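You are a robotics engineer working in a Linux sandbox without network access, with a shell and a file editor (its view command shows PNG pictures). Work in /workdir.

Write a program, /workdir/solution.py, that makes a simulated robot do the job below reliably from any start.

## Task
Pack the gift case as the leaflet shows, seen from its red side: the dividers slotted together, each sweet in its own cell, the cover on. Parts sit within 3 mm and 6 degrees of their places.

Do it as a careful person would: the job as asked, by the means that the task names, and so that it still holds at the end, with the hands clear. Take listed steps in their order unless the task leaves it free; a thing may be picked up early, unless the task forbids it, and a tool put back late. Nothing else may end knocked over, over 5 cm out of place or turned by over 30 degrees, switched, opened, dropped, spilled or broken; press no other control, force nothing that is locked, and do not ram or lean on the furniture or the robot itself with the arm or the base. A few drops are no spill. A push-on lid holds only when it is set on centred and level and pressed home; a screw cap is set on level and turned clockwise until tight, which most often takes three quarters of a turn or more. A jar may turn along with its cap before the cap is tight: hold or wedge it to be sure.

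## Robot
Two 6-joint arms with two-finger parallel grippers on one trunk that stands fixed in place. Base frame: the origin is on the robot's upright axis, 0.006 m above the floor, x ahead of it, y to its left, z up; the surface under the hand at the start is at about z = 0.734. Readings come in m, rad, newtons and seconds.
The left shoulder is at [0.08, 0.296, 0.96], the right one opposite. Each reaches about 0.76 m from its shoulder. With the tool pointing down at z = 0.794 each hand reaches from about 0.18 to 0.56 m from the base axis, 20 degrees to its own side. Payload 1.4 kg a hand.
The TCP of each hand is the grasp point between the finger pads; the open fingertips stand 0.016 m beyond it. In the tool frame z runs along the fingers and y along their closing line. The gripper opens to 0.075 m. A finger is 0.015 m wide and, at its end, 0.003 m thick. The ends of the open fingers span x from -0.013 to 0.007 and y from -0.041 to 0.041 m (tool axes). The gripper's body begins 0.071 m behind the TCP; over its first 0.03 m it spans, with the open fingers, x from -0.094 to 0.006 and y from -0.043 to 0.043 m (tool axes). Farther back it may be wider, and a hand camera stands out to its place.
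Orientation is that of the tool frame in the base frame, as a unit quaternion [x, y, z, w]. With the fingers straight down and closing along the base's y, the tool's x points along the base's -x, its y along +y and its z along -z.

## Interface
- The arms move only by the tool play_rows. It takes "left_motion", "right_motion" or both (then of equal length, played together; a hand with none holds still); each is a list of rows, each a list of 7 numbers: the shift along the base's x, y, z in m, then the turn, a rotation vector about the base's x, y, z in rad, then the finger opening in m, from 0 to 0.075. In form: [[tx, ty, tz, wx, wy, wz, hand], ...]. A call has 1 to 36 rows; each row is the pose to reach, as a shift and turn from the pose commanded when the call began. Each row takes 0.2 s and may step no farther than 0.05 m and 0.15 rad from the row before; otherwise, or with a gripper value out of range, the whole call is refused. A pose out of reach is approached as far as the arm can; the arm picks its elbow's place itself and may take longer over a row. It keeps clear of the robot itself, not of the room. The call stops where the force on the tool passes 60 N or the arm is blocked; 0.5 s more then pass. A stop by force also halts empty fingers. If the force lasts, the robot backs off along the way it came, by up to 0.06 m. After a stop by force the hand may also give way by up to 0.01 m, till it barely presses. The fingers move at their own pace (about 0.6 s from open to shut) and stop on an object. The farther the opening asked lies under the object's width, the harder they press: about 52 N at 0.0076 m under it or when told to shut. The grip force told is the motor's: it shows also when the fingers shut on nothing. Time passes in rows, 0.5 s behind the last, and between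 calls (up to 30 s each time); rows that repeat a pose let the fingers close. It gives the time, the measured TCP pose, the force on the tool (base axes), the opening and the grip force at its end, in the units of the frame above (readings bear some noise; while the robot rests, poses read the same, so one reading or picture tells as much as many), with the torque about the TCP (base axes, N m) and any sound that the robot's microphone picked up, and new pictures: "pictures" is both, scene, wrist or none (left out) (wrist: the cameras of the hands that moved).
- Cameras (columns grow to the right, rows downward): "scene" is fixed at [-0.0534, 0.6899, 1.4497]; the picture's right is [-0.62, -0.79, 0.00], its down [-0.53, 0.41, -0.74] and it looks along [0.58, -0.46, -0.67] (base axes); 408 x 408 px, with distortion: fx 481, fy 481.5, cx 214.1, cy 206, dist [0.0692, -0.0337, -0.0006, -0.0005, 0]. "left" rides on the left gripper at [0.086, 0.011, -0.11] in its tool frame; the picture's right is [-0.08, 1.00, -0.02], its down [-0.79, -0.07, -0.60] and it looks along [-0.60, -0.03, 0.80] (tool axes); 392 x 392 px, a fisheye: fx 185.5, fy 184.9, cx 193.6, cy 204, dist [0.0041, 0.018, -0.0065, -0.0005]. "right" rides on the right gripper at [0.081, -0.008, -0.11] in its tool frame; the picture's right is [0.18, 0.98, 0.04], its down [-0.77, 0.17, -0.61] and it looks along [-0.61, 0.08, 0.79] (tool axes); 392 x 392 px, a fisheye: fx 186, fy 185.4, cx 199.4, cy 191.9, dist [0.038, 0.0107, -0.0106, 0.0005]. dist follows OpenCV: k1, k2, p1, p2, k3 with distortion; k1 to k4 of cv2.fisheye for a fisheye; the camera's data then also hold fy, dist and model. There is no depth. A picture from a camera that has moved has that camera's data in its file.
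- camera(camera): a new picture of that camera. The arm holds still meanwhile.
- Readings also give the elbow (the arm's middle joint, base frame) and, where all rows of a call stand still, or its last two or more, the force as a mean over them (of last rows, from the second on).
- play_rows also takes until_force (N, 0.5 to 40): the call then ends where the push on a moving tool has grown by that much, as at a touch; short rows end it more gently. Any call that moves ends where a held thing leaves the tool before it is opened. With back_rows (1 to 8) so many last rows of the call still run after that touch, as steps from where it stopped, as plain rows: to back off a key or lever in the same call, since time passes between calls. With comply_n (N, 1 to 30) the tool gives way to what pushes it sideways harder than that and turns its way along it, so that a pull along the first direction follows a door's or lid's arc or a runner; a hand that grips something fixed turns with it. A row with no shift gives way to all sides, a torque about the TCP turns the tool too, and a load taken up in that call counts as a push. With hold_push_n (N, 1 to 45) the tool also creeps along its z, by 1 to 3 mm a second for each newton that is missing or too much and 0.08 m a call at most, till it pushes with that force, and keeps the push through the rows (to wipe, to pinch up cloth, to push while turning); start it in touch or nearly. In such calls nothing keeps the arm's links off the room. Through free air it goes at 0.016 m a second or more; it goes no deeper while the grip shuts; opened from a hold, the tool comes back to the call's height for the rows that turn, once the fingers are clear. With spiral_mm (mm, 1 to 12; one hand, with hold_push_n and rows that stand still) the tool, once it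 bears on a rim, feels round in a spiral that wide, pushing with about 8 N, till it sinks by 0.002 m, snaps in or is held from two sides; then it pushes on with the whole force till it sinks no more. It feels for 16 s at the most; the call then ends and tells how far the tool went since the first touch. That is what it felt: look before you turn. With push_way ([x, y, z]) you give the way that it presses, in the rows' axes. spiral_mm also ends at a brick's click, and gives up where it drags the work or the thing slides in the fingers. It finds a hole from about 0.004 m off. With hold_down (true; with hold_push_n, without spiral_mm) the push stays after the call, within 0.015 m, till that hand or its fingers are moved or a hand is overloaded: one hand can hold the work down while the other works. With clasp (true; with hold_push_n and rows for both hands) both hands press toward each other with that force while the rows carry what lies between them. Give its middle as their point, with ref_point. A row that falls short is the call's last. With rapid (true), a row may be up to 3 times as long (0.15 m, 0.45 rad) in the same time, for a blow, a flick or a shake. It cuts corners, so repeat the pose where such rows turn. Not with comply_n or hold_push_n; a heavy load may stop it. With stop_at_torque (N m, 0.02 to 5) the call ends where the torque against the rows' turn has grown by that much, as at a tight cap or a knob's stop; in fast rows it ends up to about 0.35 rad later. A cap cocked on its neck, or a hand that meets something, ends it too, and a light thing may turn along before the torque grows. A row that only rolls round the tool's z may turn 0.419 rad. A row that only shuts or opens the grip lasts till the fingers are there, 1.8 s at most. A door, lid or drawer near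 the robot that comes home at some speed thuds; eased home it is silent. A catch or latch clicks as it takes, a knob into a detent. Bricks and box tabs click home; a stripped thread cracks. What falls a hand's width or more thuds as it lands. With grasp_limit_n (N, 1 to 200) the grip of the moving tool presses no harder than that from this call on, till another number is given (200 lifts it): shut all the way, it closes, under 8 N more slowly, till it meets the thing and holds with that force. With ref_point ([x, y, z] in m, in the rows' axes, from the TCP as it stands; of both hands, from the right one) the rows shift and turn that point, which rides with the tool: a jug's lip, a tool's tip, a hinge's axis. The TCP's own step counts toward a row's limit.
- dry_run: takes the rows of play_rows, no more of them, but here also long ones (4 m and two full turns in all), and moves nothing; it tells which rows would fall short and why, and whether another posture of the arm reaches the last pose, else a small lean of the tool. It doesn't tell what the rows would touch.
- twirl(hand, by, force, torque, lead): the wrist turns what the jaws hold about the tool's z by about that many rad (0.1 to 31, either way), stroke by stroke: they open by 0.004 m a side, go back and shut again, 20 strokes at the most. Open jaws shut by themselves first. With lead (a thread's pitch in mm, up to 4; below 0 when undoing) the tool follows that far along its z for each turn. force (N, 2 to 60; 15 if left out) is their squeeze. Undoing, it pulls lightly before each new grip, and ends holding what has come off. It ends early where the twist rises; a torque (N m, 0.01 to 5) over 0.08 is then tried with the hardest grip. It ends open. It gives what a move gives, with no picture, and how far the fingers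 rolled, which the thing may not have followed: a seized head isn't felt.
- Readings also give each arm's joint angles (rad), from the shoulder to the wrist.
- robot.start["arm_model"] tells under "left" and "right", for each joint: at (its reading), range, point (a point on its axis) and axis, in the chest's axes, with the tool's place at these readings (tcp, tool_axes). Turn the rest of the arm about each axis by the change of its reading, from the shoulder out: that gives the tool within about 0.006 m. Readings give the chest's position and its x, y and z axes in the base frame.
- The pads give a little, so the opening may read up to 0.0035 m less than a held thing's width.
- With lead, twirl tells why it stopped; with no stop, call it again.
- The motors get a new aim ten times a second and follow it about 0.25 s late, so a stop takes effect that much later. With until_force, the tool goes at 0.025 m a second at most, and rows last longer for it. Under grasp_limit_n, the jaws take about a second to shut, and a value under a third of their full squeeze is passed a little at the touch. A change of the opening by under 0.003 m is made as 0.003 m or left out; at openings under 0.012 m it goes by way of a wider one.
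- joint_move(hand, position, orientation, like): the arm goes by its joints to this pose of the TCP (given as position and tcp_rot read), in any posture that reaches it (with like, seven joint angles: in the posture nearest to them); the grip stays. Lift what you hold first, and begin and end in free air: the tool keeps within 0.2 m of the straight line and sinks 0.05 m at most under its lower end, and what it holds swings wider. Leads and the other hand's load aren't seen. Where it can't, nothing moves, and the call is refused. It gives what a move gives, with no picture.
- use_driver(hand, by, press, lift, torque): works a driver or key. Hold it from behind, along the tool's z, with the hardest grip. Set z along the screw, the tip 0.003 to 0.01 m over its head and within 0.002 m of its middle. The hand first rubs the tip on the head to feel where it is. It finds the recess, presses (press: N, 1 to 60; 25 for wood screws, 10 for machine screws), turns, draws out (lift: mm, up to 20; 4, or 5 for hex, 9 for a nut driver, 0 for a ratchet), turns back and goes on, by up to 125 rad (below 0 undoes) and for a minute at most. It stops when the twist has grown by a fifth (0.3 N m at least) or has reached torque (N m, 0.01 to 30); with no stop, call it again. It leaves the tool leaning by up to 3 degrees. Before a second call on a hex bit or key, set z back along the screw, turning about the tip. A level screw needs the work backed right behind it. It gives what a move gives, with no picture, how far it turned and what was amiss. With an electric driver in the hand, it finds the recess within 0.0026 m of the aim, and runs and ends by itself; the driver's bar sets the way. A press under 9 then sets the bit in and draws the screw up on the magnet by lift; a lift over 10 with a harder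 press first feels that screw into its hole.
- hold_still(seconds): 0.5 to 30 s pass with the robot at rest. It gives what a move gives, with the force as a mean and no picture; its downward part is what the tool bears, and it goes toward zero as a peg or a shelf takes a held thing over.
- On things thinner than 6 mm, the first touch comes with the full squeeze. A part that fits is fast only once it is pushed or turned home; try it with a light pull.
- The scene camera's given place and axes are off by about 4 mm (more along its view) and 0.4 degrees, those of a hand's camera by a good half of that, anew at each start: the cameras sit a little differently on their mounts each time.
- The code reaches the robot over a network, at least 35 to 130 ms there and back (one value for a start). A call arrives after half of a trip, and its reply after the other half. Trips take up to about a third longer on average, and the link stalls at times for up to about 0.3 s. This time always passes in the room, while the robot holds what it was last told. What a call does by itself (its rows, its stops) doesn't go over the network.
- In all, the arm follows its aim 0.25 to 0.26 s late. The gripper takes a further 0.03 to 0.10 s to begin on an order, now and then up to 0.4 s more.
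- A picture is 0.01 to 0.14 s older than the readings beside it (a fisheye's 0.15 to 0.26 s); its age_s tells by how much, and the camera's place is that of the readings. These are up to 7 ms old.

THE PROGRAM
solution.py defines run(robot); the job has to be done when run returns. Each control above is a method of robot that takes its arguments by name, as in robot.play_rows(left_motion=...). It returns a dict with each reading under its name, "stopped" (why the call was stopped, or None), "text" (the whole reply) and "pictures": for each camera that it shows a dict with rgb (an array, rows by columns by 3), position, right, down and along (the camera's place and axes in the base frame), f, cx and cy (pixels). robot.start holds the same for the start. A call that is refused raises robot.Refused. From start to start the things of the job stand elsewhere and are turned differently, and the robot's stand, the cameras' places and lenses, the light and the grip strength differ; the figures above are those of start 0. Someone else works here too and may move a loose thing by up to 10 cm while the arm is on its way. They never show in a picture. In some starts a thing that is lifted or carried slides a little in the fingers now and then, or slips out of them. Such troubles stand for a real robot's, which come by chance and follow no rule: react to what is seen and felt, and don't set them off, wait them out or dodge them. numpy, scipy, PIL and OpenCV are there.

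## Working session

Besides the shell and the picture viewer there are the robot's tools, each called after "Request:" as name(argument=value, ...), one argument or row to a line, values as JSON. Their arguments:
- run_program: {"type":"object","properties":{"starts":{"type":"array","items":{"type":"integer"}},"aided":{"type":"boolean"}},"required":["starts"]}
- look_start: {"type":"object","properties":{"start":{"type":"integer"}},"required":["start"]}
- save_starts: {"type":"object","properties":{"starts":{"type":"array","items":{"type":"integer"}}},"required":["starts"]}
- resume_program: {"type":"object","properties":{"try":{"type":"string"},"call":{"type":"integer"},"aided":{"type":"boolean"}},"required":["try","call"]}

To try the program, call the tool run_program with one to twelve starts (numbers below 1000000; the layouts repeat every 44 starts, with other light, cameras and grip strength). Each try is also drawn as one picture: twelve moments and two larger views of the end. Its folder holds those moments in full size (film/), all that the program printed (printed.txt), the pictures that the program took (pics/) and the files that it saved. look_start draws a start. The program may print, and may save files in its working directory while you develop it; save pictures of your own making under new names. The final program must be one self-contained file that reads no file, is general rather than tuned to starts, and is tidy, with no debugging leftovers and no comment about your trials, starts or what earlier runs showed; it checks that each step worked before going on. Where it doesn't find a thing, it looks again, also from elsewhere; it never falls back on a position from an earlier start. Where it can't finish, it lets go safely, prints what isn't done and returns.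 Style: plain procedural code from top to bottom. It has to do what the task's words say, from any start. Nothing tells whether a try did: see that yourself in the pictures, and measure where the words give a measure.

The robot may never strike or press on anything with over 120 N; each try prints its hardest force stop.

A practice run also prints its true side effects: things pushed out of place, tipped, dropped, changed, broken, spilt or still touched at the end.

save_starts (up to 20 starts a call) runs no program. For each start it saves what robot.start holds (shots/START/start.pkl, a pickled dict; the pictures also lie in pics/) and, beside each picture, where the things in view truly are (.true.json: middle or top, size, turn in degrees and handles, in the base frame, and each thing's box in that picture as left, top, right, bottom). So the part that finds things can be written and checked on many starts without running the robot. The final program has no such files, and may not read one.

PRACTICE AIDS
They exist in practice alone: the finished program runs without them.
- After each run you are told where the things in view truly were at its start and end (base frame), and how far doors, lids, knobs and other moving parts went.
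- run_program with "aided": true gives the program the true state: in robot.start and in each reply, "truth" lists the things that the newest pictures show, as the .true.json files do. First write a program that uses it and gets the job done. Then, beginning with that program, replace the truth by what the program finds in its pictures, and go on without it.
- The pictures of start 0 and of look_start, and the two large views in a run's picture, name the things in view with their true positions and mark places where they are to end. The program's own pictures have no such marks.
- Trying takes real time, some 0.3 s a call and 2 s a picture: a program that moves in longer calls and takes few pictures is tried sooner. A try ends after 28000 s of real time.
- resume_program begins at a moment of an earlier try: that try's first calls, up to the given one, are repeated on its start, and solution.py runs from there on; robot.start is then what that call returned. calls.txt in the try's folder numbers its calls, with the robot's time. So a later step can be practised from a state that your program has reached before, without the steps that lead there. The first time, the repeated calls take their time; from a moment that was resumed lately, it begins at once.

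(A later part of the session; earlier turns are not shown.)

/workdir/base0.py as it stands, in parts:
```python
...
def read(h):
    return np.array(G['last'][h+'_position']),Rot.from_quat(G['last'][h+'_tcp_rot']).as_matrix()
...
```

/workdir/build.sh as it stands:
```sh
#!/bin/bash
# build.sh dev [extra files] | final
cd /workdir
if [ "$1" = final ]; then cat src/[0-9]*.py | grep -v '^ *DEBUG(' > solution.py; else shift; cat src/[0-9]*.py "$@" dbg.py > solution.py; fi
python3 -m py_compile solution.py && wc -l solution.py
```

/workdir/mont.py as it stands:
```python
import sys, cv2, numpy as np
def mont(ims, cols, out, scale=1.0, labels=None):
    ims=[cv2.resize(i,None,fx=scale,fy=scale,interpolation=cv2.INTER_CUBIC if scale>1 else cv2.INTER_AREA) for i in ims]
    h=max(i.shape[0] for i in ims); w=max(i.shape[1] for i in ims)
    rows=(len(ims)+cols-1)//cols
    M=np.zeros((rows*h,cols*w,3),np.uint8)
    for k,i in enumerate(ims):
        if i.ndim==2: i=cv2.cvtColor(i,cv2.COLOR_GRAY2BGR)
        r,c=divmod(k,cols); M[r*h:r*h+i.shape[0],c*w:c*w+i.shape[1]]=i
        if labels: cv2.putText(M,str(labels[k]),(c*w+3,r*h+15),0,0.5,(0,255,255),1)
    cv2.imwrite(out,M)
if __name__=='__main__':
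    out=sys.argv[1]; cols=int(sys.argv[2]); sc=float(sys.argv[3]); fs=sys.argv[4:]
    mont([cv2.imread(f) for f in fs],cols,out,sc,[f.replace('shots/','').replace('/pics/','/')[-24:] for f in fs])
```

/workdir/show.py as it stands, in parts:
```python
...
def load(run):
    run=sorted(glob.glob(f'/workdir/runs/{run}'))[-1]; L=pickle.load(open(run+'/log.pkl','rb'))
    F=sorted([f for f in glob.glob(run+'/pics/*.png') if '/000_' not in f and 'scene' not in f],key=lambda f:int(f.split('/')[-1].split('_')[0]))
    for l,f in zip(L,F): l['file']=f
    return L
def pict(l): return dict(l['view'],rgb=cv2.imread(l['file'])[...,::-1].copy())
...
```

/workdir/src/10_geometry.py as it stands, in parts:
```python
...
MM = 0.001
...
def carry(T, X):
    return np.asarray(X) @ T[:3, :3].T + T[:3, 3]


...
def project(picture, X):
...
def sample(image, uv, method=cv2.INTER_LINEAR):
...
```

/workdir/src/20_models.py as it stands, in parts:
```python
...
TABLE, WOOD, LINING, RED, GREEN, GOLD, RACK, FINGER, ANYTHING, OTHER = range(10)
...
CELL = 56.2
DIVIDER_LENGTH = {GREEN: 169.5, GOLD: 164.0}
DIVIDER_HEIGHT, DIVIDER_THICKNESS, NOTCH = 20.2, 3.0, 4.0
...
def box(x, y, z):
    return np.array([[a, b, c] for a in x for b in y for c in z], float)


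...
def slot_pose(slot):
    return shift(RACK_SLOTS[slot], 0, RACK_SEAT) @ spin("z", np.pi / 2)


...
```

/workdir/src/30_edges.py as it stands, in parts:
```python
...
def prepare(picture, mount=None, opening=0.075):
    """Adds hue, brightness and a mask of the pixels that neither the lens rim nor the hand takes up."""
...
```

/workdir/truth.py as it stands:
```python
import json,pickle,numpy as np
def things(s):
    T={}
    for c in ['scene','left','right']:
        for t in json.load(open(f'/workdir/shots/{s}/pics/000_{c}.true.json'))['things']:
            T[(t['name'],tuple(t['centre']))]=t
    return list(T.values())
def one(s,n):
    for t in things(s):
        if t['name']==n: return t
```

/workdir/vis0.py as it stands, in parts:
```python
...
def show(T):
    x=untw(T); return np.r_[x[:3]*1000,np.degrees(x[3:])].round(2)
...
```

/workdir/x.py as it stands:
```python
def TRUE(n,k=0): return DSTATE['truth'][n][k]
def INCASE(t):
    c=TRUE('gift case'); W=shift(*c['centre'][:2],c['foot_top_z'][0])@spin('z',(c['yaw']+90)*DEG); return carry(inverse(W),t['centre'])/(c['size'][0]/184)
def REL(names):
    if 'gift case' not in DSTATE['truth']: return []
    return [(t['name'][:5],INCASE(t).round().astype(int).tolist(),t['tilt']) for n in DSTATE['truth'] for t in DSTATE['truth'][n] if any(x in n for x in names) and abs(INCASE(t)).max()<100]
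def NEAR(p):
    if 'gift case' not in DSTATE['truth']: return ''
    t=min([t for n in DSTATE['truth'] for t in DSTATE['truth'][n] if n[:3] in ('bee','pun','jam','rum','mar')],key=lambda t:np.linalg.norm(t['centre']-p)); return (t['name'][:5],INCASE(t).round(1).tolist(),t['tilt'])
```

```bash
cd /workdir && python3 - <<'E'
import re
p='src/20_models.py'; s=open(p).read()
s=s.replace("DIVIDER_LENGTH = {GREEN: 169.5, GOLD: 164.0}","DIVIDER_LENGTH = {GREEN: 169.5, GOLD: 164.0, OTHER: 176.0}")
open(p,'w').write(s)
E
cat > names.py <<'E'
# poor man's pyflakes: undefined names and unused top-level names
import ast,sys,builtins,symtable
src=open('solution.py').read(); top=symtable.symtable(src,'s','exec')
defined={s.get_name() for s in top.get_symbols() if s.is_assigned() or s.is_imported()}
used=set()
def walk(t):
    for s in t.get_symbols():
        if s.is_referenced() and (s.is_global() or t is top): 
            used.add(s.get_name())
            if s.get_name() not in defined and not hasattr(builtins,s.get_name()): print('UNDEFINED',s.get_name(),'in',t.get_name())
        if t is not top and t.get_type()=='function' and s.is_local() and not s.is_referenced() and s.get_name() not in('_','.0') and not any(s.get_name() in c.get_identifiers() for c in t.get_children()): print('unused local',s.get_name(),'in',t.get_name())
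    for c in t.get_children(): walk(c)
walk(top); print('unused:',sorted(defined-used))
E
./build.sh dev x.py && python3 names.py; cat dev.py; cat show.py; cat tries.py
```

```text
1604 solution.py
unused local method in sample
unused local grid in sample
unused local y in box
unused local z in box
unused local angles in lathe
unused local most in make_model
unused local T in placed
unused local wall in mitred_walls
unused local block in case_solids
unused local notched in divider_solids
unused local tip in fingertip_solids
unused local opening in hand_solids
unused local keep in chosen
unused local uv in edge_slopes
unused local step in glide
unused local looks in search
unused local parts in read_grid
unused local tray in survey
unused local tools in plan_divider
unused local hand in fitting
unused local held in fitting
unused local seat in fitting
unused local lean in fitting
unused local pivot in fitting
unused local attempt in insert_divider
unused local attempt in pack_divider
unused local opening in clearance
unused local attempt in pack_sweet
unused local attempt in put_cover
unused local again in put_cover
unused local names in REL
unused local s in note
unused: ['heading']
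import glob,pickle,sys,time
for f in sorted(glob.glob('/workdir/src/[0-9]*.py')): exec(compile(open(f).read(),f,'exec'))
from mont import mont
from vis0 import draw
import truth as TR
def DEBUG(job,*a):
    if isinstance(a[0],str): print(*a)
np.set_printoptions(precision=3,suppress=True,linewidth=200)
def rd(r,h): return pose(Rotation.from_quat(r[h+'_tcp_rot']).as_matrix(),r[h+'_position'])
def six(T):
    x=to_six(T); return np.r_[x[:3]*1000,np.degrees(x[3:])].round(2)
SC=[0.9571,0.9341,0.9761,0.9617,1.0319,1.069,1.0237,1.0637,0.9329,1.0431,0.9376,1.0615,1.0421,1.0503,0.9457,1.0236,0.9888,0.9281,0.9271,1.0584,0.9296,1.069,1.0428,0.9534,1.0373,0.9841,0.9406,0.9434,0.9816,0.9608,0.9764,1.0319,0.9728,1.032,1.0468,0.9279,0.969,1.0434,1.056,0.9691,1.0299,0.9483,1.0616,0.9457]
def true_pose(t): return shift(t['centre'][0],t['centre'][1],t['foot_top_z'][0])@spin('z',(t['yaw']+90)*DEG)
def overlay(view,fit,sc=2):
    if 'edges' not in fit: return draw(view,[],sc)
    e=fit['edges']; uv=project(view,carry(fit['pose'],e['points'])); return draw(view,[uv[fit['near']<=0.2],uv[fit['near']>0.2]],sc)
def point_jac(builder,g,size,spacing=4.0):
    "model and d points / d g (by nearest neighbour on a small change)"
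    from scipy.spatial import cKDTree
    m=make_model(builder(g),size,spacing); J=[]
    for k in range(len(g)):
        h=np.array(g,float); h[k]+=0.03
        P=make_model(builder(h),size,spacing)['points']; d,i=cKDTree(P).query(m['points'])
        J.append(np.where(d[:,None]<1e-4,(P[i]-m['points'])/0.03,0))
    return m,np.stack(J,-1),cKDTree(m['points'])
def bundle(builder,g,sig,views,reaches=(4,3,2,2,2),spacing=4.0,st=leeway(0.01,0.1)):
    "views: list of [view,T,size(,T0)]"
    g=np.array(g,float); g0=g.copy(); n=len(g)
    for reach in reaches:
        cache={}; H=np.diag(1/np.array(sig,float)**2); b=H@(g-g0); allm=[]
        for V in views:
            v,T,size=V[:3]; T0=V[3] if len(V)>3 else T
            if size not in cache: cache[size]=point_jac(builder,g,size,spacing)
            m,JG,tree=cache[size]
            e=visible_edges(v,m,T); e=chosen(e,e['alone']); J=edge_slopes(v,e,T); place,merit=edge_candidates(v,e,T,reach,2); pr=to_six(inverse(T)@T0)
            x=settle(np.zeros((1,6)),J,place,merit,st,pr,[reach*0.4]*5)[0][0]; V[1]=T@from_six(x)
            miss=(J@x)[:,None]-place; near=merit*np.exp(-0.5*(miss/(reach*0.4))**2); k=near.argmax(1); i=np.arange(len(k)); miss=miss[i,k]; w=near[i,k]/(near[i,k]+0.3)*0.1/(reach*0.2)**2
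            J=np.c_[np.einsum('ni,nig->ng',J[:,:3],JG[tree.query(e['points'])[1]]),J]
            A=J.T@(J*w[:,None]); c=J.T@(w*miss); K=A[:n,n:]@np.linalg.inv(A[n:,n:]+st)
            H+=A[:n,:n]-K@A[n:,:n]; b+=c[:n]-K@(c[n:]+st@(x-pr)); allm.append(miss[near[i,k]>0.1])
        g-=1.2*np.linalg.solve(H,b)
    print(g.round(2),np.median(abs(np.concatenate(allm))).round(3),"sd",np.sqrt(np.diag(np.linalg.inv(H))).round(2))
    return g
def load_views(run,h=None):
    S,LOG=pickle.load(open(f'/workdir/runs/{run}/log.pkl','rb')); out=[]
    for l in LOG:
        if l[1]=='scene' or (h and l[1]!=h): continue
        p=l[2]['pictures'][l[1]]; M=inverse(rd(l[3],l[1]))@camera_pose(p)
        v=prepare(p,M,l[3][l[1]+'_grip_width']); v.update(M=M,C=camera_pose(p),hand=l[1],log=l); out.append(v)
    return out
def rectify(v,T,o,a,b,w,h,px):
    "plane o + a*u + b*v in model axes, mm"
    uu,vv=np.meshgrid(np.arange(-w*px,w*px+1)/px,np.arange(-h*px,h*px+1)/px)
    X=(np.array(o)+uu[...,None]*a+vv[...,None]*np.array(b))*MM
    return np.ascontiguousarray(sample(v['rgb'],project(v,carry(T,X)),cv2.INTER_CUBIC)[...,::-1])
"show.py RUN cols scale [crop] calls...: overlays"
import sys,pickle,glob,cv2,numpy as np
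from mont import mont
from vis0 import draw
def load(run):
    run=sorted(glob.glob(f'/workdir/runs/{run}'))[-1]; L=pickle.load(open(run+'/log.pkl','rb'))
    F=sorted([f for f in glob.glob(run+'/pics/*.png') if '/000_' not in f and 'scene' not in f],key=lambda f:int(f.split('/')[-1].split('_')[0]))
    for l,f in zip(L,F): l['file']=f
    return L
def pict(l): return dict(l['view'],rgb=cv2.imread(l['file'])[...,::-1].copy())
if __name__=='__main__':
    L=load(sys.argv[1]); cols=int(sys.argv[2]); sc=float(sys.argv[3]); a=sys.argv[4:]; raw='raw' in a; full='full' in a; a=[x for x in a if x not in('raw','full')]
    sel=[l for l in L if any((int(x.split('-')[0])<=l['call']<=int(x.split('-')[-1])) for x in a)]; ims=[]
    for l in sel:
        F=[] if raw else l['fits']
        im=draw(pict(l),[np.concatenate([f[1][~f[2]] for f in F]),np.concatenate([f[1][f[2]] for f in F])] if F else [],sc)
        ims.append(im if full else im[:int(250*sc),int(30*sc):int(362*sc)])
    mont(ims,cols,'v/a.png',1,[f"{l['call']} {l['who']}" for l in sel])
import sys,glob,re
for f in sorted(glob.glob(f'runs/{sys.argv[1]}_*/dbg.txt')):
    out=f.split('/')[1]; n=0
    for l in open(f):
        w=l.split()
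        if len(w)<2: continue
        if w[1]=='plan': out+=' | '+w[2][0]
        if w[1]=='try': n=0
        if w[1]=='now': n+=1
        if w[1]=='result': out+=f' {n}'+('' if w[2]=='True' else 'X')
    print(out)
```

Request:
run_program(
  starts=[24,7,20,30],
  aided=true,
)

```text
start 24: the program ran to its end; ended at 376 s after 182 calls; force stops 0; side effects: none; picture: runs/013_start24/film.png
truly, at the start (base frame, m): green divider middle [0.27, -0.294, 0.759], turned -102.0 degrees; gold divider middle [0.331, -0.306, 0.759], turned -102.0 degrees; green divider middle [0.3, -0.3, 0.759], turned -102.0 degrees; gold divider middle [0.361, -0.313, 0.759], turned -102.0 degrees; beehive sweet middle [0.52, 0.219, 0.762], turned -84.0 degrees; punch cake middle [0.574, 0.092, 0.76], turned -163.0 degrees; jam biscuit middle [0.456, 0.236, 0.758], turned 60.0 degrees; rum ball middle [0.599, 0.141, 0.761], turned 156.0 degrees; marzipan dome middle [0.49, 0.104, 0.761], turned -57.0 degrees; punch cake middle [0.433, 0.173, 0.76], turned -71.0 degrees; jam biscuit middle [0.579, 0.232, 0.758], turned -35.0 degrees; rum ball middle [0.438, 0.113, 0.761], turned -43.0 degrees; beehive sweet middle [0.521, 0.151, 0.762], turned -148.0 degrees; clear cover middle [0.517, -0.342, 0.767], turned 160.0 degrees; divider rack middle [0.315, -0.303, 0.749], turned -102.0 degrees; gift case middle [0.477, -0.072, 0.756], turned -96.0 degrees
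truly, at the end (base frame, m): green divider middle [0.505, -0.074, 0.758], turned -96.0 degrees; gold divider middle [0.331, -0.306, 0.759], turned -102.0 degrees; green divider middle [0.448, -0.068, 0.758], turned -96.0 degrees; gold divider middle [0.362, -0.313, 0.759], turned -102.0 degrees; beehive sweet middle [0.52, 0.219, 0.762], turned -84.0 degrees; punch cake middle [0.574, 0.092, 0.76], turned -163.0 degrees; jam biscuit middle [0.456, 0.236, 0.758], turned 60.0 degrees; rum ball middle [0.599, 0.141, 0.761], turned 156.0 degrees; marzipan dome middle [0.49, 0.104, 0.761], turned -57.0 degrees; punch cake middle [0.433, 0.173, 0.76], turned -71.0 degrees; jam biscuit middle [0.579, 0.232, 0.758], turned -35.0 degrees; rum ball middle [0.438, 0.113, 0.761], turned -43.0 degrees; beehive sweet middle [0.521, 0.151, 0.762], turned -148.0 degrees; clear cover middle [0.517, -0.342, 0.767], turned 160.0 degrees; divider rack middle [0.316, -0.303, 0.749], turned -102.0 degrees
Stopped: a divider could not be found, taken or slotted in. Not done: gold divider, gold divider, back row of sweets, middle row of sweets, front row of sweets, cover.

start 7: the program ran to its end; ended at 360 s after 207 calls; force stops 0; side effects: none; picture: runs/013_start7/film.png
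truly, at the start (base frame, m): green divider middle [0.435, -0.165, 0.751], turned -73.0 degrees; gold divider middle [0.496, -0.147, 0.751], turned -73.0 degrees; green divider middle [0.466, -0.156, 0.751], turned -73.0 degrees; gold divider middle [0.527, -0.138, 0.751], turned -73.0 degrees; beehive sweet middle [0.589, 0.484, 0.754], turned 118.0 degrees; punch cake middle [0.565, 0.294, 0.753], turned 136.0 degrees; jam biscuit middle [0.485, 0.36, 0.75], turned -79.0 degrees; rum ball middle [0.608, 0.339, 0.754], turned -33.0 degrees; marzipan dome middle [0.52, 0.496, 0.753], turned -108.0 degrees; punch cake middle [0.47, 0.452, 0.753], turned 14.0 degrees; jam biscuit middle [0.44, 0.408, 0.75], turned 146.0 degrees; rum ball middle [0.637, 0.391, 0.754], turned -64.0 degrees; beehive sweet middle [0.542, 0.386, 0.754], turned 44.0 degrees; clear cover middle [0.75, -0.217, 0.759], turned -78.0 degrees; divider rack middle [0.481, -0.152, 0.741], turned -73.0 degrees; gift case middle [0.583, 0.099, 0.749], turned -87.0 degrees
truly, at the end (base frame, m): green divider middle [0.612, 0.101, 0.75], turned -87.0 degrees; gold divider middle [0.495, -0.147, 0.751], turned -73.0 degrees; green divider middle [0.553, 0.098, 0.75], turned -87.0 degrees; gold divider middle [0.526, -0.138, 0.751], turned -73.0 degrees; beehive sweet middle [0.589, 0.484, 0.754], turned 118.0 degrees; punch cake middle [0.565, 0.294, 0.753], turned 136.0 degrees; jam biscuit middle [0.485, 0.36, 0.75], turned -79.0 degrees; rum ball middle [0.608, 0.339, 0.754], turned -33.0 degrees; marzipan dome middle [0.52, 0.496, 0.753], turned -108.0 degrees; punch cake middle [0.47, 0.452, 0.753], turned 14.0 degrees; jam biscuit middle [0.44, 0.408, 0.75], turned 146.0 degrees; rum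 ball middle [0.637, 0.391, 0.754], turned -64.0 degrees; beehive sweet middle [0.542, 0.386, 0.754], turned 44.0 degrees; clear cover middle [0.75, -0.217, 0.759], turned -78.0 degrees; sweets tray middle [0.542, 0.402, 0.738], turned -129.0 degrees
Stopped: a divider could not be found, taken or slotted in. Not done: gold divider, gold divider, back row of sweets, middle row of sweets, front row of sweets, cover.

start 20: the program ran to its end; ended at 401 s after 192 calls; force stops 0; side effects: none; picture: runs/013_start20/film.png
truly, at the start (base frame, m): green divider middle [0.353, -0.297, 0.745], turned -89.0 degrees; gold divider middle [0.409, -0.296, 0.745], turned -89.0 degrees; green divider middle [0.381, -0.296, 0.745], turned -89.0 degrees; gold divider middle [0.437, -0.295, 0.745], turned -89.0 degrees; beehive sweet middle [0.554, 0.279, 0.749], turned -80.0 degrees; punch cake middle [0.497, 0.173, 0.747], turned 172.0 degrees; jam biscuit middle [0.402, 0.307, 0.745], turned -15.0 degrees; rum ball middle [0.546, 0.204, 0.748], turned 143.0 degrees; marzipan dome middle [0.456, 0.315, 0.748], turned 38.0 degrees; punch cake middle [0.452, 0.236, 0.747], turned -47.0 degrees; jam biscuit middle [0.395, 0.198, 0.745], turned 105.0 degrees; rum ball middle [0.391, 0.246, 0.748], turned -149.0 degrees; beehive sweet middle [0.45, 0.165, 0.749], turned -13.0 degrees; clear cover middle [0.553, -0.323, 0.752], turned -92.0 degrees; gift case middle [0.466, -0.061, 0.743], turned -90.0 degrees; divider rack middle [0.395, -0.296, 0.736], turned -89.0 degrees
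truly, at the end (base frame, m): green divider middle [0.492, -0.061, 0.744], turned -90.0 degrees; gold divider middle [0.409, -0.296, 0.745], turned -89.0 degrees; green divider middle [0.441, -0.061, 0.744], turned -89.0 degrees; gold divider middle [0.437, -0.296, 0.745], turned -89.0 degrees; beehive sweet middle [0.554, 0.279, 0.749], turned -80.0 degrees; punch cake middle [0.497, 0.173, 0.747], turned 172.0 degrees; jam biscuit middle [0.402, 0.307, 0.745], turned -15.0 degrees; rum ball middle [0.546, 0.204, 0.748], turned 143.0 degrees; marzipan dome middle [0.456, 0.315, 0.748], turned 38.0 degrees; punch cake middle [0.452, 0.236, 0.747], turned -47.0 degrees; jam biscuit middle [0.395, 0.198, 0.745], turned 105.0 degrees; rum ball middle [0.391, 0.246, 0.748], turned -149.0 degrees; beehive sweet middle [0.45, 0.165, 0.749], turned -13.0 degrees; clear cover middle [0.553, -0.323, 0.752], turned -92.0 degrees; divider rack middle [0.395, -0.296, 0.736], turned -89.0 degrees; sweets tray middle [0.467, 0.241, 0.735], turned -99.0 degrees
Stopped: a divider could not be found, taken or slotted in. Not done: gold divider, gold divider, back row of sweets, middle row of sweets, front row of sweets, cover.

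start 30: the program ran to its end; ended at 431 s after 202 calls; force stops 0; side effects: none; picture: runs/013_start30/film.png
truly, at the start (base frame, m): green divider middle [0.367, -0.374, 0.757], turned -112.0 degrees; gold divider middle [0.421, -0.396, 0.757], turned -112.0 degrees; green divider middle [0.394, -0.385, 0.757], turned -112.0 degrees; gold divider middle [0.449, -0.407, 0.757], turned -112.0 degrees; beehive sweet middle [0.492, 0.08, 0.76], turned -37.0 degrees; punch cake middle [0.564, 0.097, 0.759], turned -27.0 degrees; jam biscuit middle [0.433, 0.225, 0.757], turned 32.0 degrees; rum ball middle [0.571, 0.143, 0.76], turned -20.0 degrees; marzipan dome middle [0.519, 0.217, 0.759], turned -36.0 degrees; punch cake middle [0.409, 0.152, 0.759], turned 132.0 degrees; jam biscuit middle [0.398, 0.082, 0.757], turned 135.0 degrees; rum ball middle [0.572, 0.205, 0.76], turned -38.0 degrees; beehive sweet middle [0.471, 0.151, 0.76], turned -53.0 degrees; clear cover middle [0.622, -0.514, 0.765], turned -4.0 degrees; divider rack middle [0.408, -0.391, 0.747], turned -112.0 degrees; gift case middle [0.545, -0.133, 0.755], turned -95.0 degrees
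truly, at the end (base frame, m): green divider middle [0.572, -0.135, 0.756], turned 85.0 degrees; gold divider middle [0.421, -0.396, 0.757], turned -112.0 degrees; green divider middle [0.517, -0.13, 0.756], turned -95.0 degrees; gold divider middle [0.448, -0.407, 0.757], turned -112.0 degrees; beehive sweet middle [0.492, 0.08, 0.76], turned -37.0 degrees; punch cake middle [0.564, 0.097, 0.759], turned -27.0 degrees; jam biscuit middle [0.433, 0.225, 0.757], turned 32.0 degrees; rum ball middle [0.571, 0.143, 0.76], turned -20.0 degrees; marzipan dome middle [0.519, 0.217, 0.759], turned -36.0 degrees; punch cake middle [0.409, 0.152, 0.759], turned 132.0 degrees; jam biscuit middle [0.398, 0.082, 0.757], turned 135.0 degrees; rum ball middle [0.572, 0.205, 0.76], turned -38.0 degrees; beehive sweet middle [0.471, 0.151, 0.76], turned -53.0 degrees; clear cover middle [0.622, -0.514, 0.765], turned -4.0 degrees; divider rack middle [0.407, -0.391, 0.747], turned -112.0 degrees
Stopped: a divider could not be found, taken or slotted in. Not done: gold divider, gold divider, back row of sweets, middle row of sweets, front row of sweets, cover.
```

```bash
cd /workdir && grep -v ' mv ' runs/013_start24/dbg.txt | grep -v 'fit held' | cut -c1-170 | head -120; grep -h slots runs/013_*/dbg.txt | cut -c1-120
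```

```text
[0] STEP finding the parts
[13] mount 1 [ 2.6  -0.44 -6.23  0.01  0.02 -0.01]
[13] mount 1 [-2.3  -2.2   1.52  0.02 -0.03 -0.02]
[13] find case 0.7459 0.484 -0.076 -0.08727
[13]   fit case 0.86 237 [-6.7   5.93 20.63  0.36 -0.87 -1.14]
[16]   fit case 0.87 342 [-4.4  -1.04  4.06 -0.03  0.34  0.03]
[18]   fit case 0.64 512 [-0.82 -2.5  -0.33 -0.42 -0.21  0.12]
[20]   fit case 0.73 513 [ 1.51  0.86 -0.25 -0.2  -0.35 -0.11]
[24]   fit case 0.79 419 [ 0.65  9.09  3.35  1.52  0.56 -0.45]
[26]   fit case 0.75 376 [-0.4   0.58 -0.32  0.39 -0.04  0.02]
[28]   fit case 0.83 371 [ 0.11  0.34 -0.14 -0.08  0.15  0.07]
[30] card 0.9339 [12 13 10 13 14 11 10 11 12]
[30] sweet 10 0.7746 [57.55 47.27]
[30] sweet 10 0.7069 [ 59.6  -22.61]
[30] sweet 11 0.742 [117.15 -82.21]
[30] sweet 11 0.8438 [-24.66   0.  ]
[30] sweet 12 1.033 [ 0.   63.71]
[30] sweet 12 0.9611 [121.26  59.6 ]
[30] sweet 13 0.728 [141.81 -32.88]
[30] sweet 13 0.8363 [-18.5 -59.6]
[30] sweet 14 0.8164 [ 34.94 -67.82]
[30] STEP green divider
[30] plan right 0.25 [ -2.78   0.    27.52   0.   170.01   0.  ] [0. 0. 0. 0.]
[32] find rack 0.8633 0.3115 -0.3083 -0.1745
[32]   fit rack 1 60 [ 0.01  0.34 -2.26  0.05  0.05 -1.95]
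[32] slots [0.95 0.91 0.   0.1  0.06 0.01 0.65 0.9 ]
[32] plan right 0.25 [ -2.78   0.    27.51   0.   170.01   0.  ] [0. 0. 0. 0.]
[34]   fit rack 0.86 417 [-1.31 -0.18  0.54 -0.23 -0.08 -0.11]
[36]   fit rack 0.94 394 [-0.81 -0.24 -0.49 -0.15  0.11  0.01]
[39]   fit rack 0.93 357 [-0.51 -0.07 -0.22 -0.01  0.02  0.02]
[44]   fit case 0.6 336 [ 0.26  0.48 -0.54 -0.11 -0.04  0.1 ]
[44] try
[45] now [-5.    0.    0.   24.89 36.89] [0 0 0 0 0] [-2.76 -0.79 -0.56 28.22 38.33]
[47] now [-5.68  1.49  1.47 15.59 28.25]
[48] now [ 0.    0.    0.   15.89 26.89] [0.   2.   0.67 0.   0.  ] [ 2.16 -2.47 -2.62 14.35 23.94]
[49] now [ 0.5   0.    0.   15.89 18.89] [0 0 2 0 0] [ 3.59  3.32  2.36  9.77 11.36]
[50] now [0.   0.   0.   3.56 3.56] [0. 0. 0. 0. 0.] [-0.3   2.46  2.34 -1.43 -0.41]
[50] result True [('green', [27, -1, 16], 0)]
[51] now [-0.3   2.46  2.34 -1.43 -0.41] [0 0 0 0 0] [ 0.38  1.47  1.24 -0.83 -1.04]
[55]   fit case 0.76 414 [-0.79  0.45  0.21  0.02  0.02 -0.1 ]
[55] inspect 0.79 [ 0.31 -0.08 -1.29 -1.35 -0.    0.  ] [('green', [28, 0, 15], 0)]
[55] STEP green divider
[55] plan right 0 [ -1.39   0.    27.72   0.   175.01   0.  ] [0. 0. 0. 0.]
[57] find rack 0.9085 0.3107 -0.3071 -0.1745
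[57]   fit rack 0.94 162 [ 0.91 -0.66 -0.44 -0.05  0.1  -1.8 ]
[57] slots [0.08 0.93 0.   0.18 0.63 0.   0.64 0.91]
[57] plan right 0 [ -1.39   0.    27.72   0.   175.01   0.  ] [0. 0. 0. 0.]
[59]   fit rack 0.82 394 [-0.97  0.27  0.42 -0.09  0.   -0.22]
[61]   fit rack 0.76 376 [-0.51  0.01 -0.39 -0.03  0.08  0.03]
[64]   fit rack 0.69 360 [ 0.62 -0.19 -0.05 -0.02 -0.04 -0.05]
[69]   fit case 0.71 464 [-1.09  0.34 -0.57 -0.03 -0.27 -0.01]
[69] try
[70] now [-5.    0.    0.   24.89 36.89] [0 0 0 0 0] [-3.72 -0.52 -0.67 27.73 37.79]
[72] now [-5.62  1.44  1.22 15.56 27.85]
[73] now [ 0.    0.    0.   15.89 26.89] [0.   2.   0.67 0.   0.  ] [ 1.71 -4.13 -3.36 17.17 26.87]
[74] now [ 0.5   0.    0.   15.89 18.89] [0 0 2 0 0] [ 2.63  1.7   0.6  11.17 13.39]
[75] now [0.   0.   0.   5.28 5.28] [0. 0. 0. 0. 0.] [-0.91  2.42  2.1   0.55  2.01]
[76] now [0 0 0 0 0] [0. 0. 0. 0. 0.] [-0.26  0.42  0.14 -0.74  0.04]
[76] result True [('green', [28, 0, 15], 0), ('green', [-27, 0, 16], 1)]
[77] now [-0.26  0.42  0.14 -0.74  0.04] [0 0 0 0 0] [ 0.14 -0.45 -0.24 -0.47 -0.07]
[81]   fit case 0.72 587 [-0.58  0.53  0.1  -0.    0.16 -0.  ]
[81] inspect 0.9498 [ 0.37 -0.78  0.   -1.22  0.13 -0.  ] [('green', [28, 0, 15], 0), ('green', [-27, 0, 15], 0)]
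[81] STEP gold divider
[81] plan right 0.2031 [ -1.39   0.    27.71   0.   175.01   0.  ] [0. 0. 0. 0.]
[83] find rack 0.9907 0.3115 -0.3072 -0.1745
[83]   fit rack 0.87 161 [ 0.78 -0.19 -0.17 -0.03  0.07 -1.76]
[83] slots [0.03 0.   0.   0.18 0.62 0.63 0.63 0.88]
[83] plan right 0.2058 [ -1.39   0.    27.71   0.   175.01   0.  ] [0. 0. 0. 0.]
[85]   fit rack 0.75 433 [-1.36  0.32 -0.39 -0.01  0.01 -0.16]
[87]   fit rack 0.81 337 [-0.71 -0.14 -0.48 -0.03  0.14  0.03]
[91]   fit rack 0.82 341 [-0.43 -0.09 -0.    0.1   0.01 -0.01]
[94] plan right 0.2137 [ -1.39   0.    27.7    0.   175.01   0.  ] [0. 0. 0. 0.]
[96] find rack 0.9868 0.3118 -0.3072 -0.1745
[96]   fit rack 0.88 163 [ 0.89  0.88 -0.19 -0.03  0.02 -1.52]
[96] slots [0.06 0.   0.   0.2  0.61 0.62 0.65 0.91]
[96] plan right 0.2154 [ -1.39   0.    27.7    0.   175.01   0.  ] [0. 0. 0. 0.]
[98]   fit rack 0.78 426 [-1.31 -0.7  -0.27 -0.    0.02 -0.34]
[100]   fit rack 0.79 335 [-0.71 -0.35 -0.35  0.03  0.13 -0.12]
[104]   fit rack 0.8 342 [-0.24 -0.92 -0.12  0.11  0.03 -0.24]
[107] plan right 0.2278 [ -1.39   0.    27.7    0.   175.01   0.  ] [0. 0. 0. 0.]
[109] find rack 0.9806 0.312 -0.3072 -0.1745
[109]   fit rack 0.94 163 [ 0.88 -0.22 -0.09 -0.03  0.03 -1.76]
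[109] slots [0.02 0.   0.   0.11 0.61 0.62 0.63 0.89]
[109] plan right 0.2287 [ -1.39   0.    27.7    0.   175.01   0.  ] [0. 0. 0. 0.]
[111]   fit rack 0.79 422 [-1.21 -0.21 -0.3   0.02  0.01 -0.19]
[113]   fit rack 0.8 323 [-0.59  0.19 -0.42  0.03  0.19 -0.05]
[116]   fit rack 0.81 341 [-0.68 -0.07  0.16 -0.01  0.07  0.05]
[119] plan right 0.24 [ -1.39   0.    27.69   0.   175.01   0.  ] [0. 0. 0. 0.]
[121] find rack 0.9818 0.3123 -0.3074 -0.1745
[121]   fit rack 0.89 163 [ 0.28 -0.01 -0.09 -0.03  0.06 -1.83]
[121] slots [0.05 0.01 0.01 0.16 0.6  0.62 0.65 0.61]
[121] plan right 0.2415 [ -1.39   0.    27.7    0.   175.01   0.  ] [0. 0. 0. 0.]
[123]   fit rack 0.75 430 [-1.26 -0.6  -0.25  0.03  0.02 -0.2 ]
[125]   fit rack 0.76 329 [-0.35  0.16 -0.24 -0.01  0.12  0.07]
[129]   fit rack 0.82 341 [-0.49 -0.21  0.1  -0.01  0.02  0.03]
[132] plan right 0.2482 [ -1.39   0.    27.69   0.   175.01   0.  ] [0. 0. 0. 0.]
[134] find rack 0.9831 0.3121 -0.3075 -0.1745
[134]   fit rack 0.88 163 [ 0.88  0.04  0.11 -0.02 -0.02 -1.65]
[134] slots [0.03 0.03 0.   0.16 0.61 0.62 0.66 0.89]
[134] plan right 0.2486 [ -1.39   0.    27.69   0.   175.01   0.  ] [0. 0. 0. 0.]
[136]   fit rack 0.8 416 [-1.13  0.33 -0.18  0.03  0.01 -0.13]
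[138]   fit rack 0.81 328 [-0.67 -0.06 -0.34 -0.03  0.24 -0.12]
[142]   fit rack 0.81 342 [-0.27 -0.2   0.04  0.04  0.05 -0.09]
[145] plan right 0.25 [ -2.78   0.    27.51   0.   170.01   0.  ] [0. 0. 0. 0.]
[147] find rack 0.9822 0.3125 -0.3073 -0.1745
[147]   fit rack 0.9 163 [ 0.22 -0.18 -0.02 -0.03  0.03 -1.68]
[147] slots [0.03 0.01 0.   0.13 0.61 0.6  0.65 0.88]
[147] plan right 0.25 [ -2.78   0.    27.51   0.   170.01   0.  ] [0. 0. 0. 0.]
[149]   fit rack 0.73 398 [-0.83  0.31 -0.23 -0.    0.12 -0.22]
[151]   fit rack 0.82 433 [-0.42 -0.74 -0.23  0.04  0.09 -0.15]
[154]   fit rack 0.79 353 [-0.59  0.21 -0.15  0.06  0.04  0.12]
[157] plan right 0.25 [ -2.78   0.    27.51   0.   170.01   0.  ] [0. 0. 0. 0.]
[159] find rack 0.9849 0.3126 -0.3074 -0.1745
[159]   fit rack 0.88 162 [ 1.21  0.63  0.15 -0.01 -0.04 -1.81]
[159] slots [0.05 0.   0.01 0.15 0.61 0.62 0.66 0.88]
[159] plan right 0.25 [ -2.78   0.    27.51   0.   170.01   0.  ] [0. 0. 0. 0.]
[161]   fit rack 0.76 455 [-1.53 -0.4  -0.3   0.02  0.06 -0.02]
[163]   fit rack 0.85 420 [-0.4  -0.23 -0.29  0.01  0.12 -0.02]
[166]   fit rack 0.78 349 [-0.36 -0.43  0.02  0.03  0.04 -0.02]
[169] plan right 0.25 [ -2.78   0.    27.5    0.   170.01   0.  ] [0. 0. 0. 0.]
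[32] slots [0.95 0.77 0.   0.   0.09 0.25 0.6  0.88]
[58] slots [0.03 0.8  0.   0.01 0.59 0.26 0.61 0.89]
[86] slots [0.04 0.   0.   0.1  0.6  0.61 0.7  0.85]
[99] slots [0.02 0.01 0.   0.   0.61 0.61 0.88 0.89]
[112] slots [0.01 0.   0.   0.01 0.61 0.61 0.7  0.9 ]
[125] slots [0.03 0.   0.   0.01 0.61 0.61 0.69 0.84]
[141] slots [0.03 0.   0.   0.   0.61 0.6  0.7  0.89]
[154] slots [0.03 0.   0.   0.   0.61 0.61 0.65 0.9 ]
[167] slots [0.03 0.01 0.   0.   0.61 0.61 0.72 0.88]
[180] slots [0.03 0.   0.   0.01 0.61 0.61 0.68 0.9 ]
[32] slots [0.95 0.91 0.   0.1  0.06 0.01 0.65 0.9 ]
[57] slots [0.08 0.93 0.   0.18 0.63 0.   0.64 0.91]
[83] slots [0.03 0.   0.   0.18 0.62 0.63 0.63 0.88]
[96] slots [0.06 0.   0.   0.2  0.61 0.62 0.65 0.91]
[109] slots [0.02 0.   0.   0.11 0.61 0.62 0.63 0.89]
[121] slots [0.05 0.01 0.01 0.16 0.6  0.62 0.65 0.61]
[134] slots [0.03 0.03 0.   0.16 0.61 0.62 0.66 0.89]
[147] slots [0.03 0.01 0.   0.13 0.61 0.6  0.65 0.88]
[159] slots [0.05 0.   0.01 0.15 0.61 0.62 0.66 0.88]
[171] slots [0.04 0.01 0.01 0.17 0.6  0.62 0.67 0.87]
[33] slots [0.96 0.95 0.01 0.22 0.   0.   0.89 0.9 ]
[60] slots [0.27 0.95 0.01 0.25 0.56 0.   0.92 0.92]
[99] slots [0.27 0.28 0.01 0.25 0.57 0.6  0.92 0.91]
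[112] slots [0.27 0.28 0.01 0.24 0.56 0.62 0.91 0.88]
[125] slots [0.27 0.27 0.01 0.25 0.57 0.61 0.89 0.92]
[138] slots [0.27 0.28 0.01 0.23 0.55 0.6  0.91 0.9 ]
[151] slots [0.27 0.27 0.01 0.26 0.55 0.6  0.9  0.9 ]
[164] slots [0.27 0.27 0.01 0.24 0.57 0.61 0.92 0.9 ]
[177] slots [0.27 0.27 0.01 0.22 0.56 0.61 0.92 0.89]
[190] slots [0.27 0.27 0.01 0.26 0.56 0.61 0.92 0.92]
[34] slots [0.96 0.91 0.01 0.15 0.   0.   0.8  0.79]
[64] slots [0.53 0.86 0.01 0.19 0.78 0.   0.82 0.83]
[94] slots [0.52 0.45 0.01 0.15 0.76 0.62 0.9  0.8 ]
[108] slots [0.55 0.43 0.01 0.17 0.76 0.62 0.91 0.81]
[121] slots [0.57 0.45 0.01 0.15 0.8  0.63 0.85 0.81]
[134] slots [0.54 0.42 0.01 0.17 0.77 0.62 0.91 0.79]
[149] slots [0.52 0.43 0.01 0.01 0.78 0.62 0.89 0.77]
[163] slots [0.52 0.41 0.01 0.16 0.82 0.63 0.88 0.82]
[177] slots [0.55 0.46 0.01 0.19 0.76 0.62 0.87 0.83]
[190] slots [0.54 0.46 0.01 0.22 0.79 0.62 0.89 0.85]
```

```bash
cd /workdir && python3 show.py 013_start24 2 2 raw full 32 83 && cp v/a.png v/b.png && python3 show.py 013_start7 2 2 raw full 34 94 && python3 -c "
import cv2,numpy as np
a=cv2.imread('v/a.png');b=cv2.imread('v/b.png');cv2.imwrite('v/a.png',np.r_[b[:480],a[:480]])"
```

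```text
(no output)
```

View /workdir/v/a.png

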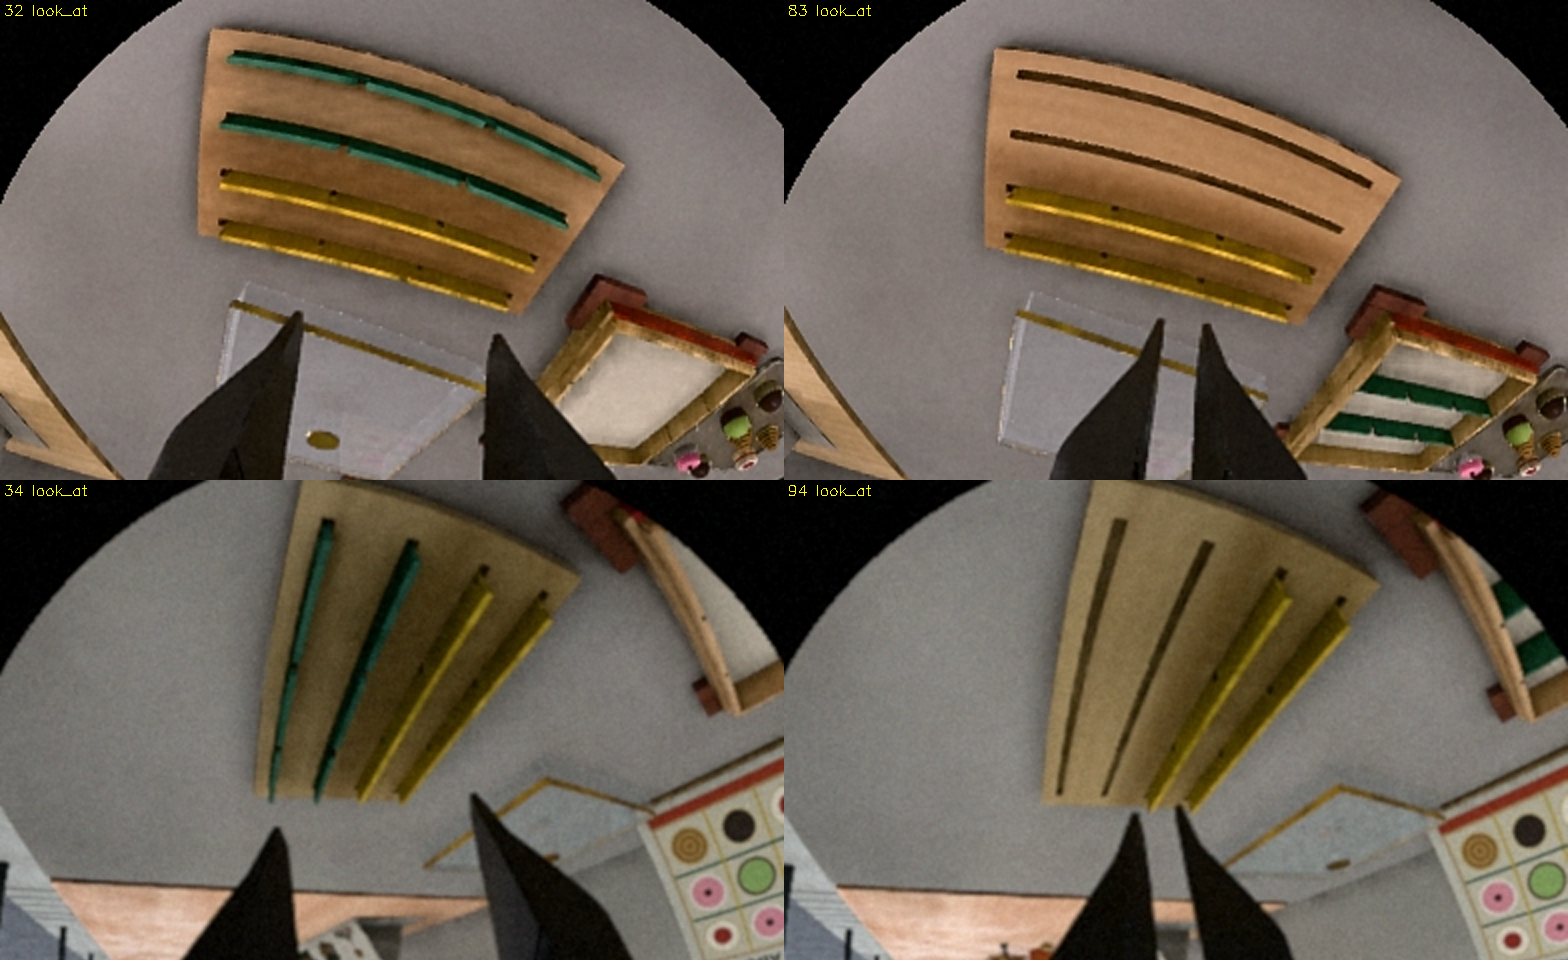

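```bash
cd /workdir && cat >> dev.py <<'E'
import show
def logged(run,who=None):
    "yields (log entry, job after the look's fits (taken from the next entry), view)"
    L=show.load(run)
    for l,n in zip(L,L[1:]+L[-1:]):
        if who and not who(l): continue
        h=l['view']['hand']; v=prepare(show.pict(l),l['job'][h]['mount'],l['job'][h]['width']); yield l,n['job'],v
E
cat > t1.py <<'E'
exec(open('dev.py').read())
for st in (24,7,20,30):
    n=0
    for l,job,v in logged(f'013_start{st}',lambda l:l['who']=='look_at' and l['fits'] and l['fits'][0][0]=='rack'):
        n+=1
        if n not in (1,3): continue
        T=l['fits'][0][3]
        out=[]
        for slot in range(4):
            P=carry(slot_pose(slot),box(np.linspace(-75,75,31),np.arange(-2,2.1,1),[DIVIDER_HEIGHT-0.5]))*MM
            top=np.median(sample(v['looks'],project(v,carry(T,P))).reshape(31,5,3),0)
            P=carry(slot_pose(slot),box((-95,95),np.arange(-8,8.1,2),[6]))*MM
            base=np.median(sample(v['looks'],project(v,carry(T,P))),0)
            print(st,l['call'],slot,base.round(2),(top-base)[2].round(2),(top-base)[:,0].round(2),(top-base)[:,1].round(2))
E
python3 t1.py
```

```text
24 32 0 [ 0.22 -0.31  0.  ] [-0.66  0.05 -0.44] [-0.12 -0.39 -0.66 -0.79 -0.96] [-0.15 -0.04  0.05  0.1   0.05]
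24 32 1 [ 0.22 -0.33  0.  ] [-0.64  0.08 -0.45] [-0.15 -0.41 -0.64 -0.81 -1.06] [-0.13 -0.01  0.08  0.09 -0.  ]
24 32 2 [ 0.28 -0.45 -0.23] [-0.1  -0.55  0.19] [-0.02 -0.07 -0.1  -0.09 -0.06] [-0.59 -0.53 -0.55 -0.69 -1.11]
24 32 3 [ 0.27 -0.41 -0.17] [-0.11 -0.43  0.1 ] [-0.15 -0.14 -0.11 -0.08 -0.03] [-0.1  -0.26 -0.43 -0.74 -1.12]
24 83 0 [ 0.22 -0.31  0.1 ] [ 0.01 -0.03 -0.19] [0.01 0.01 0.01 0.08 0.17] [-0.03 -0.02 -0.03 -0.21 -0.56]
24 83 1 [ 0.23 -0.33  0.08] [ 0.01 -0.03 -0.06] [ 0.03  0.02  0.01 -0.01 -0.01] [-0.05 -0.04 -0.03 -0.01 -0.01]
24 83 2 [ 0.28 -0.43 -0.18] [-0.1  -0.57  0.16] [-0.04 -0.08 -0.1  -0.08 -0.04] [-0.6  -0.55 -0.57 -0.82 -1.24]
24 83 3 [ 0.27 -0.42 -0.18] [-0.11 -0.44  0.06] [-0.15 -0.13 -0.11 -0.07 -0.02] [-0.09 -0.26 -0.44 -0.71 -1.12]
7 34 0 [ 0.11 -0.28 -0.15] [-0.66  0.03 -0.72] [-0.25 -0.52 -0.66 -0.65 -0.36] [-0.07  0.02  0.03 -0.02 -0.17]
7 34 1 [ 0.12 -0.31 -0.36] [-0.76  0.04 -0.69] [-0.3  -0.56 -0.76 -0.95 -1.08] [-0.04  0.03  0.04  0.01 -0.11]
7 34 2 [ 0.16 -0.46 -0.49] [-0.03 -0.73 -0.05] [-0.02 -0.03 -0.03 -0.01  0.01] [-0.54 -0.6  -0.73 -0.99 -1.28]
7 34 3 [ 0.15 -0.43 -0.37] [-0.01 -0.46 -0.06] [-0.06 -0.03 -0.01  0.01  0.03] [-0.03 -0.22 -0.46 -0.76 -1.1 ]
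7 94 0 [ 0.12 -0.28 -0.06] [ 0.03 -0.12 -0.33] [0.01 0.01 0.03 0.07 0.08] [-0.05 -0.06 -0.12 -0.26 -0.37]
7 94 1 [ 0.13 -0.33 -0.18] [ 0.01 -0.04 -0.08] [0.03 0.02 0.01 0.01 0.01] [-0.08 -0.06 -0.04 -0.03 -0.02]
7 94 2 [ 0.16 -0.46 -0.47] [-0.02 -0.7  -0.02] [-0.01 -0.02 -0.02 -0.02 -0.  ] [-0.41 -0.58 -0.7  -0.92 -1.24]
7 94 3 [ 0.16 -0.46 -0.46] [-0.03 -0.28  0.15] [-0.08 -0.05 -0.03 -0.01  0.01] [ 0.1  -0.07 -0.28 -0.58 -0.94]
20 32 0 [ 0.26 -0.28  0.07] [-0.64 -0.12 -0.73] [-0.29 -0.48 -0.64 -0.75 -0.77] [-0.14 -0.11 -0.12 -0.21 -0.42]
20 32 1 [ 0.26 -0.29  0.02] [-0.61 -0.06 -0.6 ] [-0.3  -0.45 -0.61 -0.73 -0.83] [-0.11 -0.06 -0.06 -0.13 -0.3 ]
20 32 2 [ 0.31 -0.4  -0.15] [-0.04 -0.48  0.13] [-0.03 -0.05 -0.04 -0.03  0.  ] [-0.44 -0.43 -0.48 -0.64 -0.94]
20 32 3 [ 0.3  -0.39 -0.16] [-0.07 -0.52 -0.16] [-0.12 -0.1  -0.07 -0.04 -0.  ] [-0.24 -0.37 -0.52 -0.75 -1.04]
20 86 0 [ 0.25 -0.25  0.15] [ 0.02 -0.04 -0.22] [0.02 0.01 0.02 0.05 0.1 ] [-0.03 -0.02 -0.04 -0.13 -0.33]
20 86 1 [ 0.26 -0.26  0.12] [ 0.01 -0.03 -0.07] [0.03 0.02 0.01 0.   0.01] [-0.06 -0.05 -0.03 -0.02 -0.03]
20 86 2 [ 0.3  -0.36 -0.05] [-0.03 -0.66 -0.12] [-0.03 -0.04 -0.03 -0.01  0.03] [-0.47 -0.52 -0.66 -0.91 -1.24]
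20 86 3 [ 0.3  -0.37 -0.09] [-0.05 -0.58 -0.29] [-0.1  -0.07 -0.05 -0.01  0.03] [-0.24 -0.4  -0.58 -0.83 -1.15]
30 33 0 [ 0.18 -0.18  0.03] [-0.59 -0.03 -0.67] [-0.19 -0.4  -0.59 -0.74 -0.89] [-0.03 -0.03 -0.03 -0.06 -0.2 ]
30 33 1 [ 0.18 -0.19 -0.01] [-0.61 -0.03 -0.67] [-0.23 -0.43 -0.61 -0.78 -1.04] [-0.04 -0.03 -0.03 -0.1  -0.27]
30 33 2 [ 0.21 -0.24 -0.16] [-0.   -0.69 -0.15] [ 0.01 -0.01 -0.    0.03  0.08] [-0.5  -0.55 -0.69 -0.97 -1.38]
30 33 3 [ 0.21 -0.24 -0.13] [-0.   -0.73 -0.41] [-0.06 -0.03 -0.    0.05  0.09] [-0.31 -0.5  -0.73 -1.09 -1.43]
30 99 0 [ 0.17 -0.18  0.11] [ 0.01 -0.01 -0.15] [0.01 0.   0.01 0.04 0.1 ] [-0.01 -0.01 -0.01 -0.07 -0.19]
30 99 1 [ 0.18 -0.2   0.07] [ 0.01 -0.   -0.02] [ 0.02  0.02  0.01 -0.   -0.  ] [-0.02 -0.01 -0.    0.   -0.01]
30 99 2 [ 0.21 -0.24 -0.14] [-0.01 -0.68 -0.12] [ 0.   -0.01 -0.01  0.03  0.08] [-0.47 -0.55 -0.68 -0.96 -1.36]
30 99 3 [ 0.21 -0.24 -0.11] [-0.01 -0.62 -0.29] [-0.07 -0.04 -0.01  0.03  0.08] [-0.23 -0.4  -0.62 -0.94 -1.32]
```

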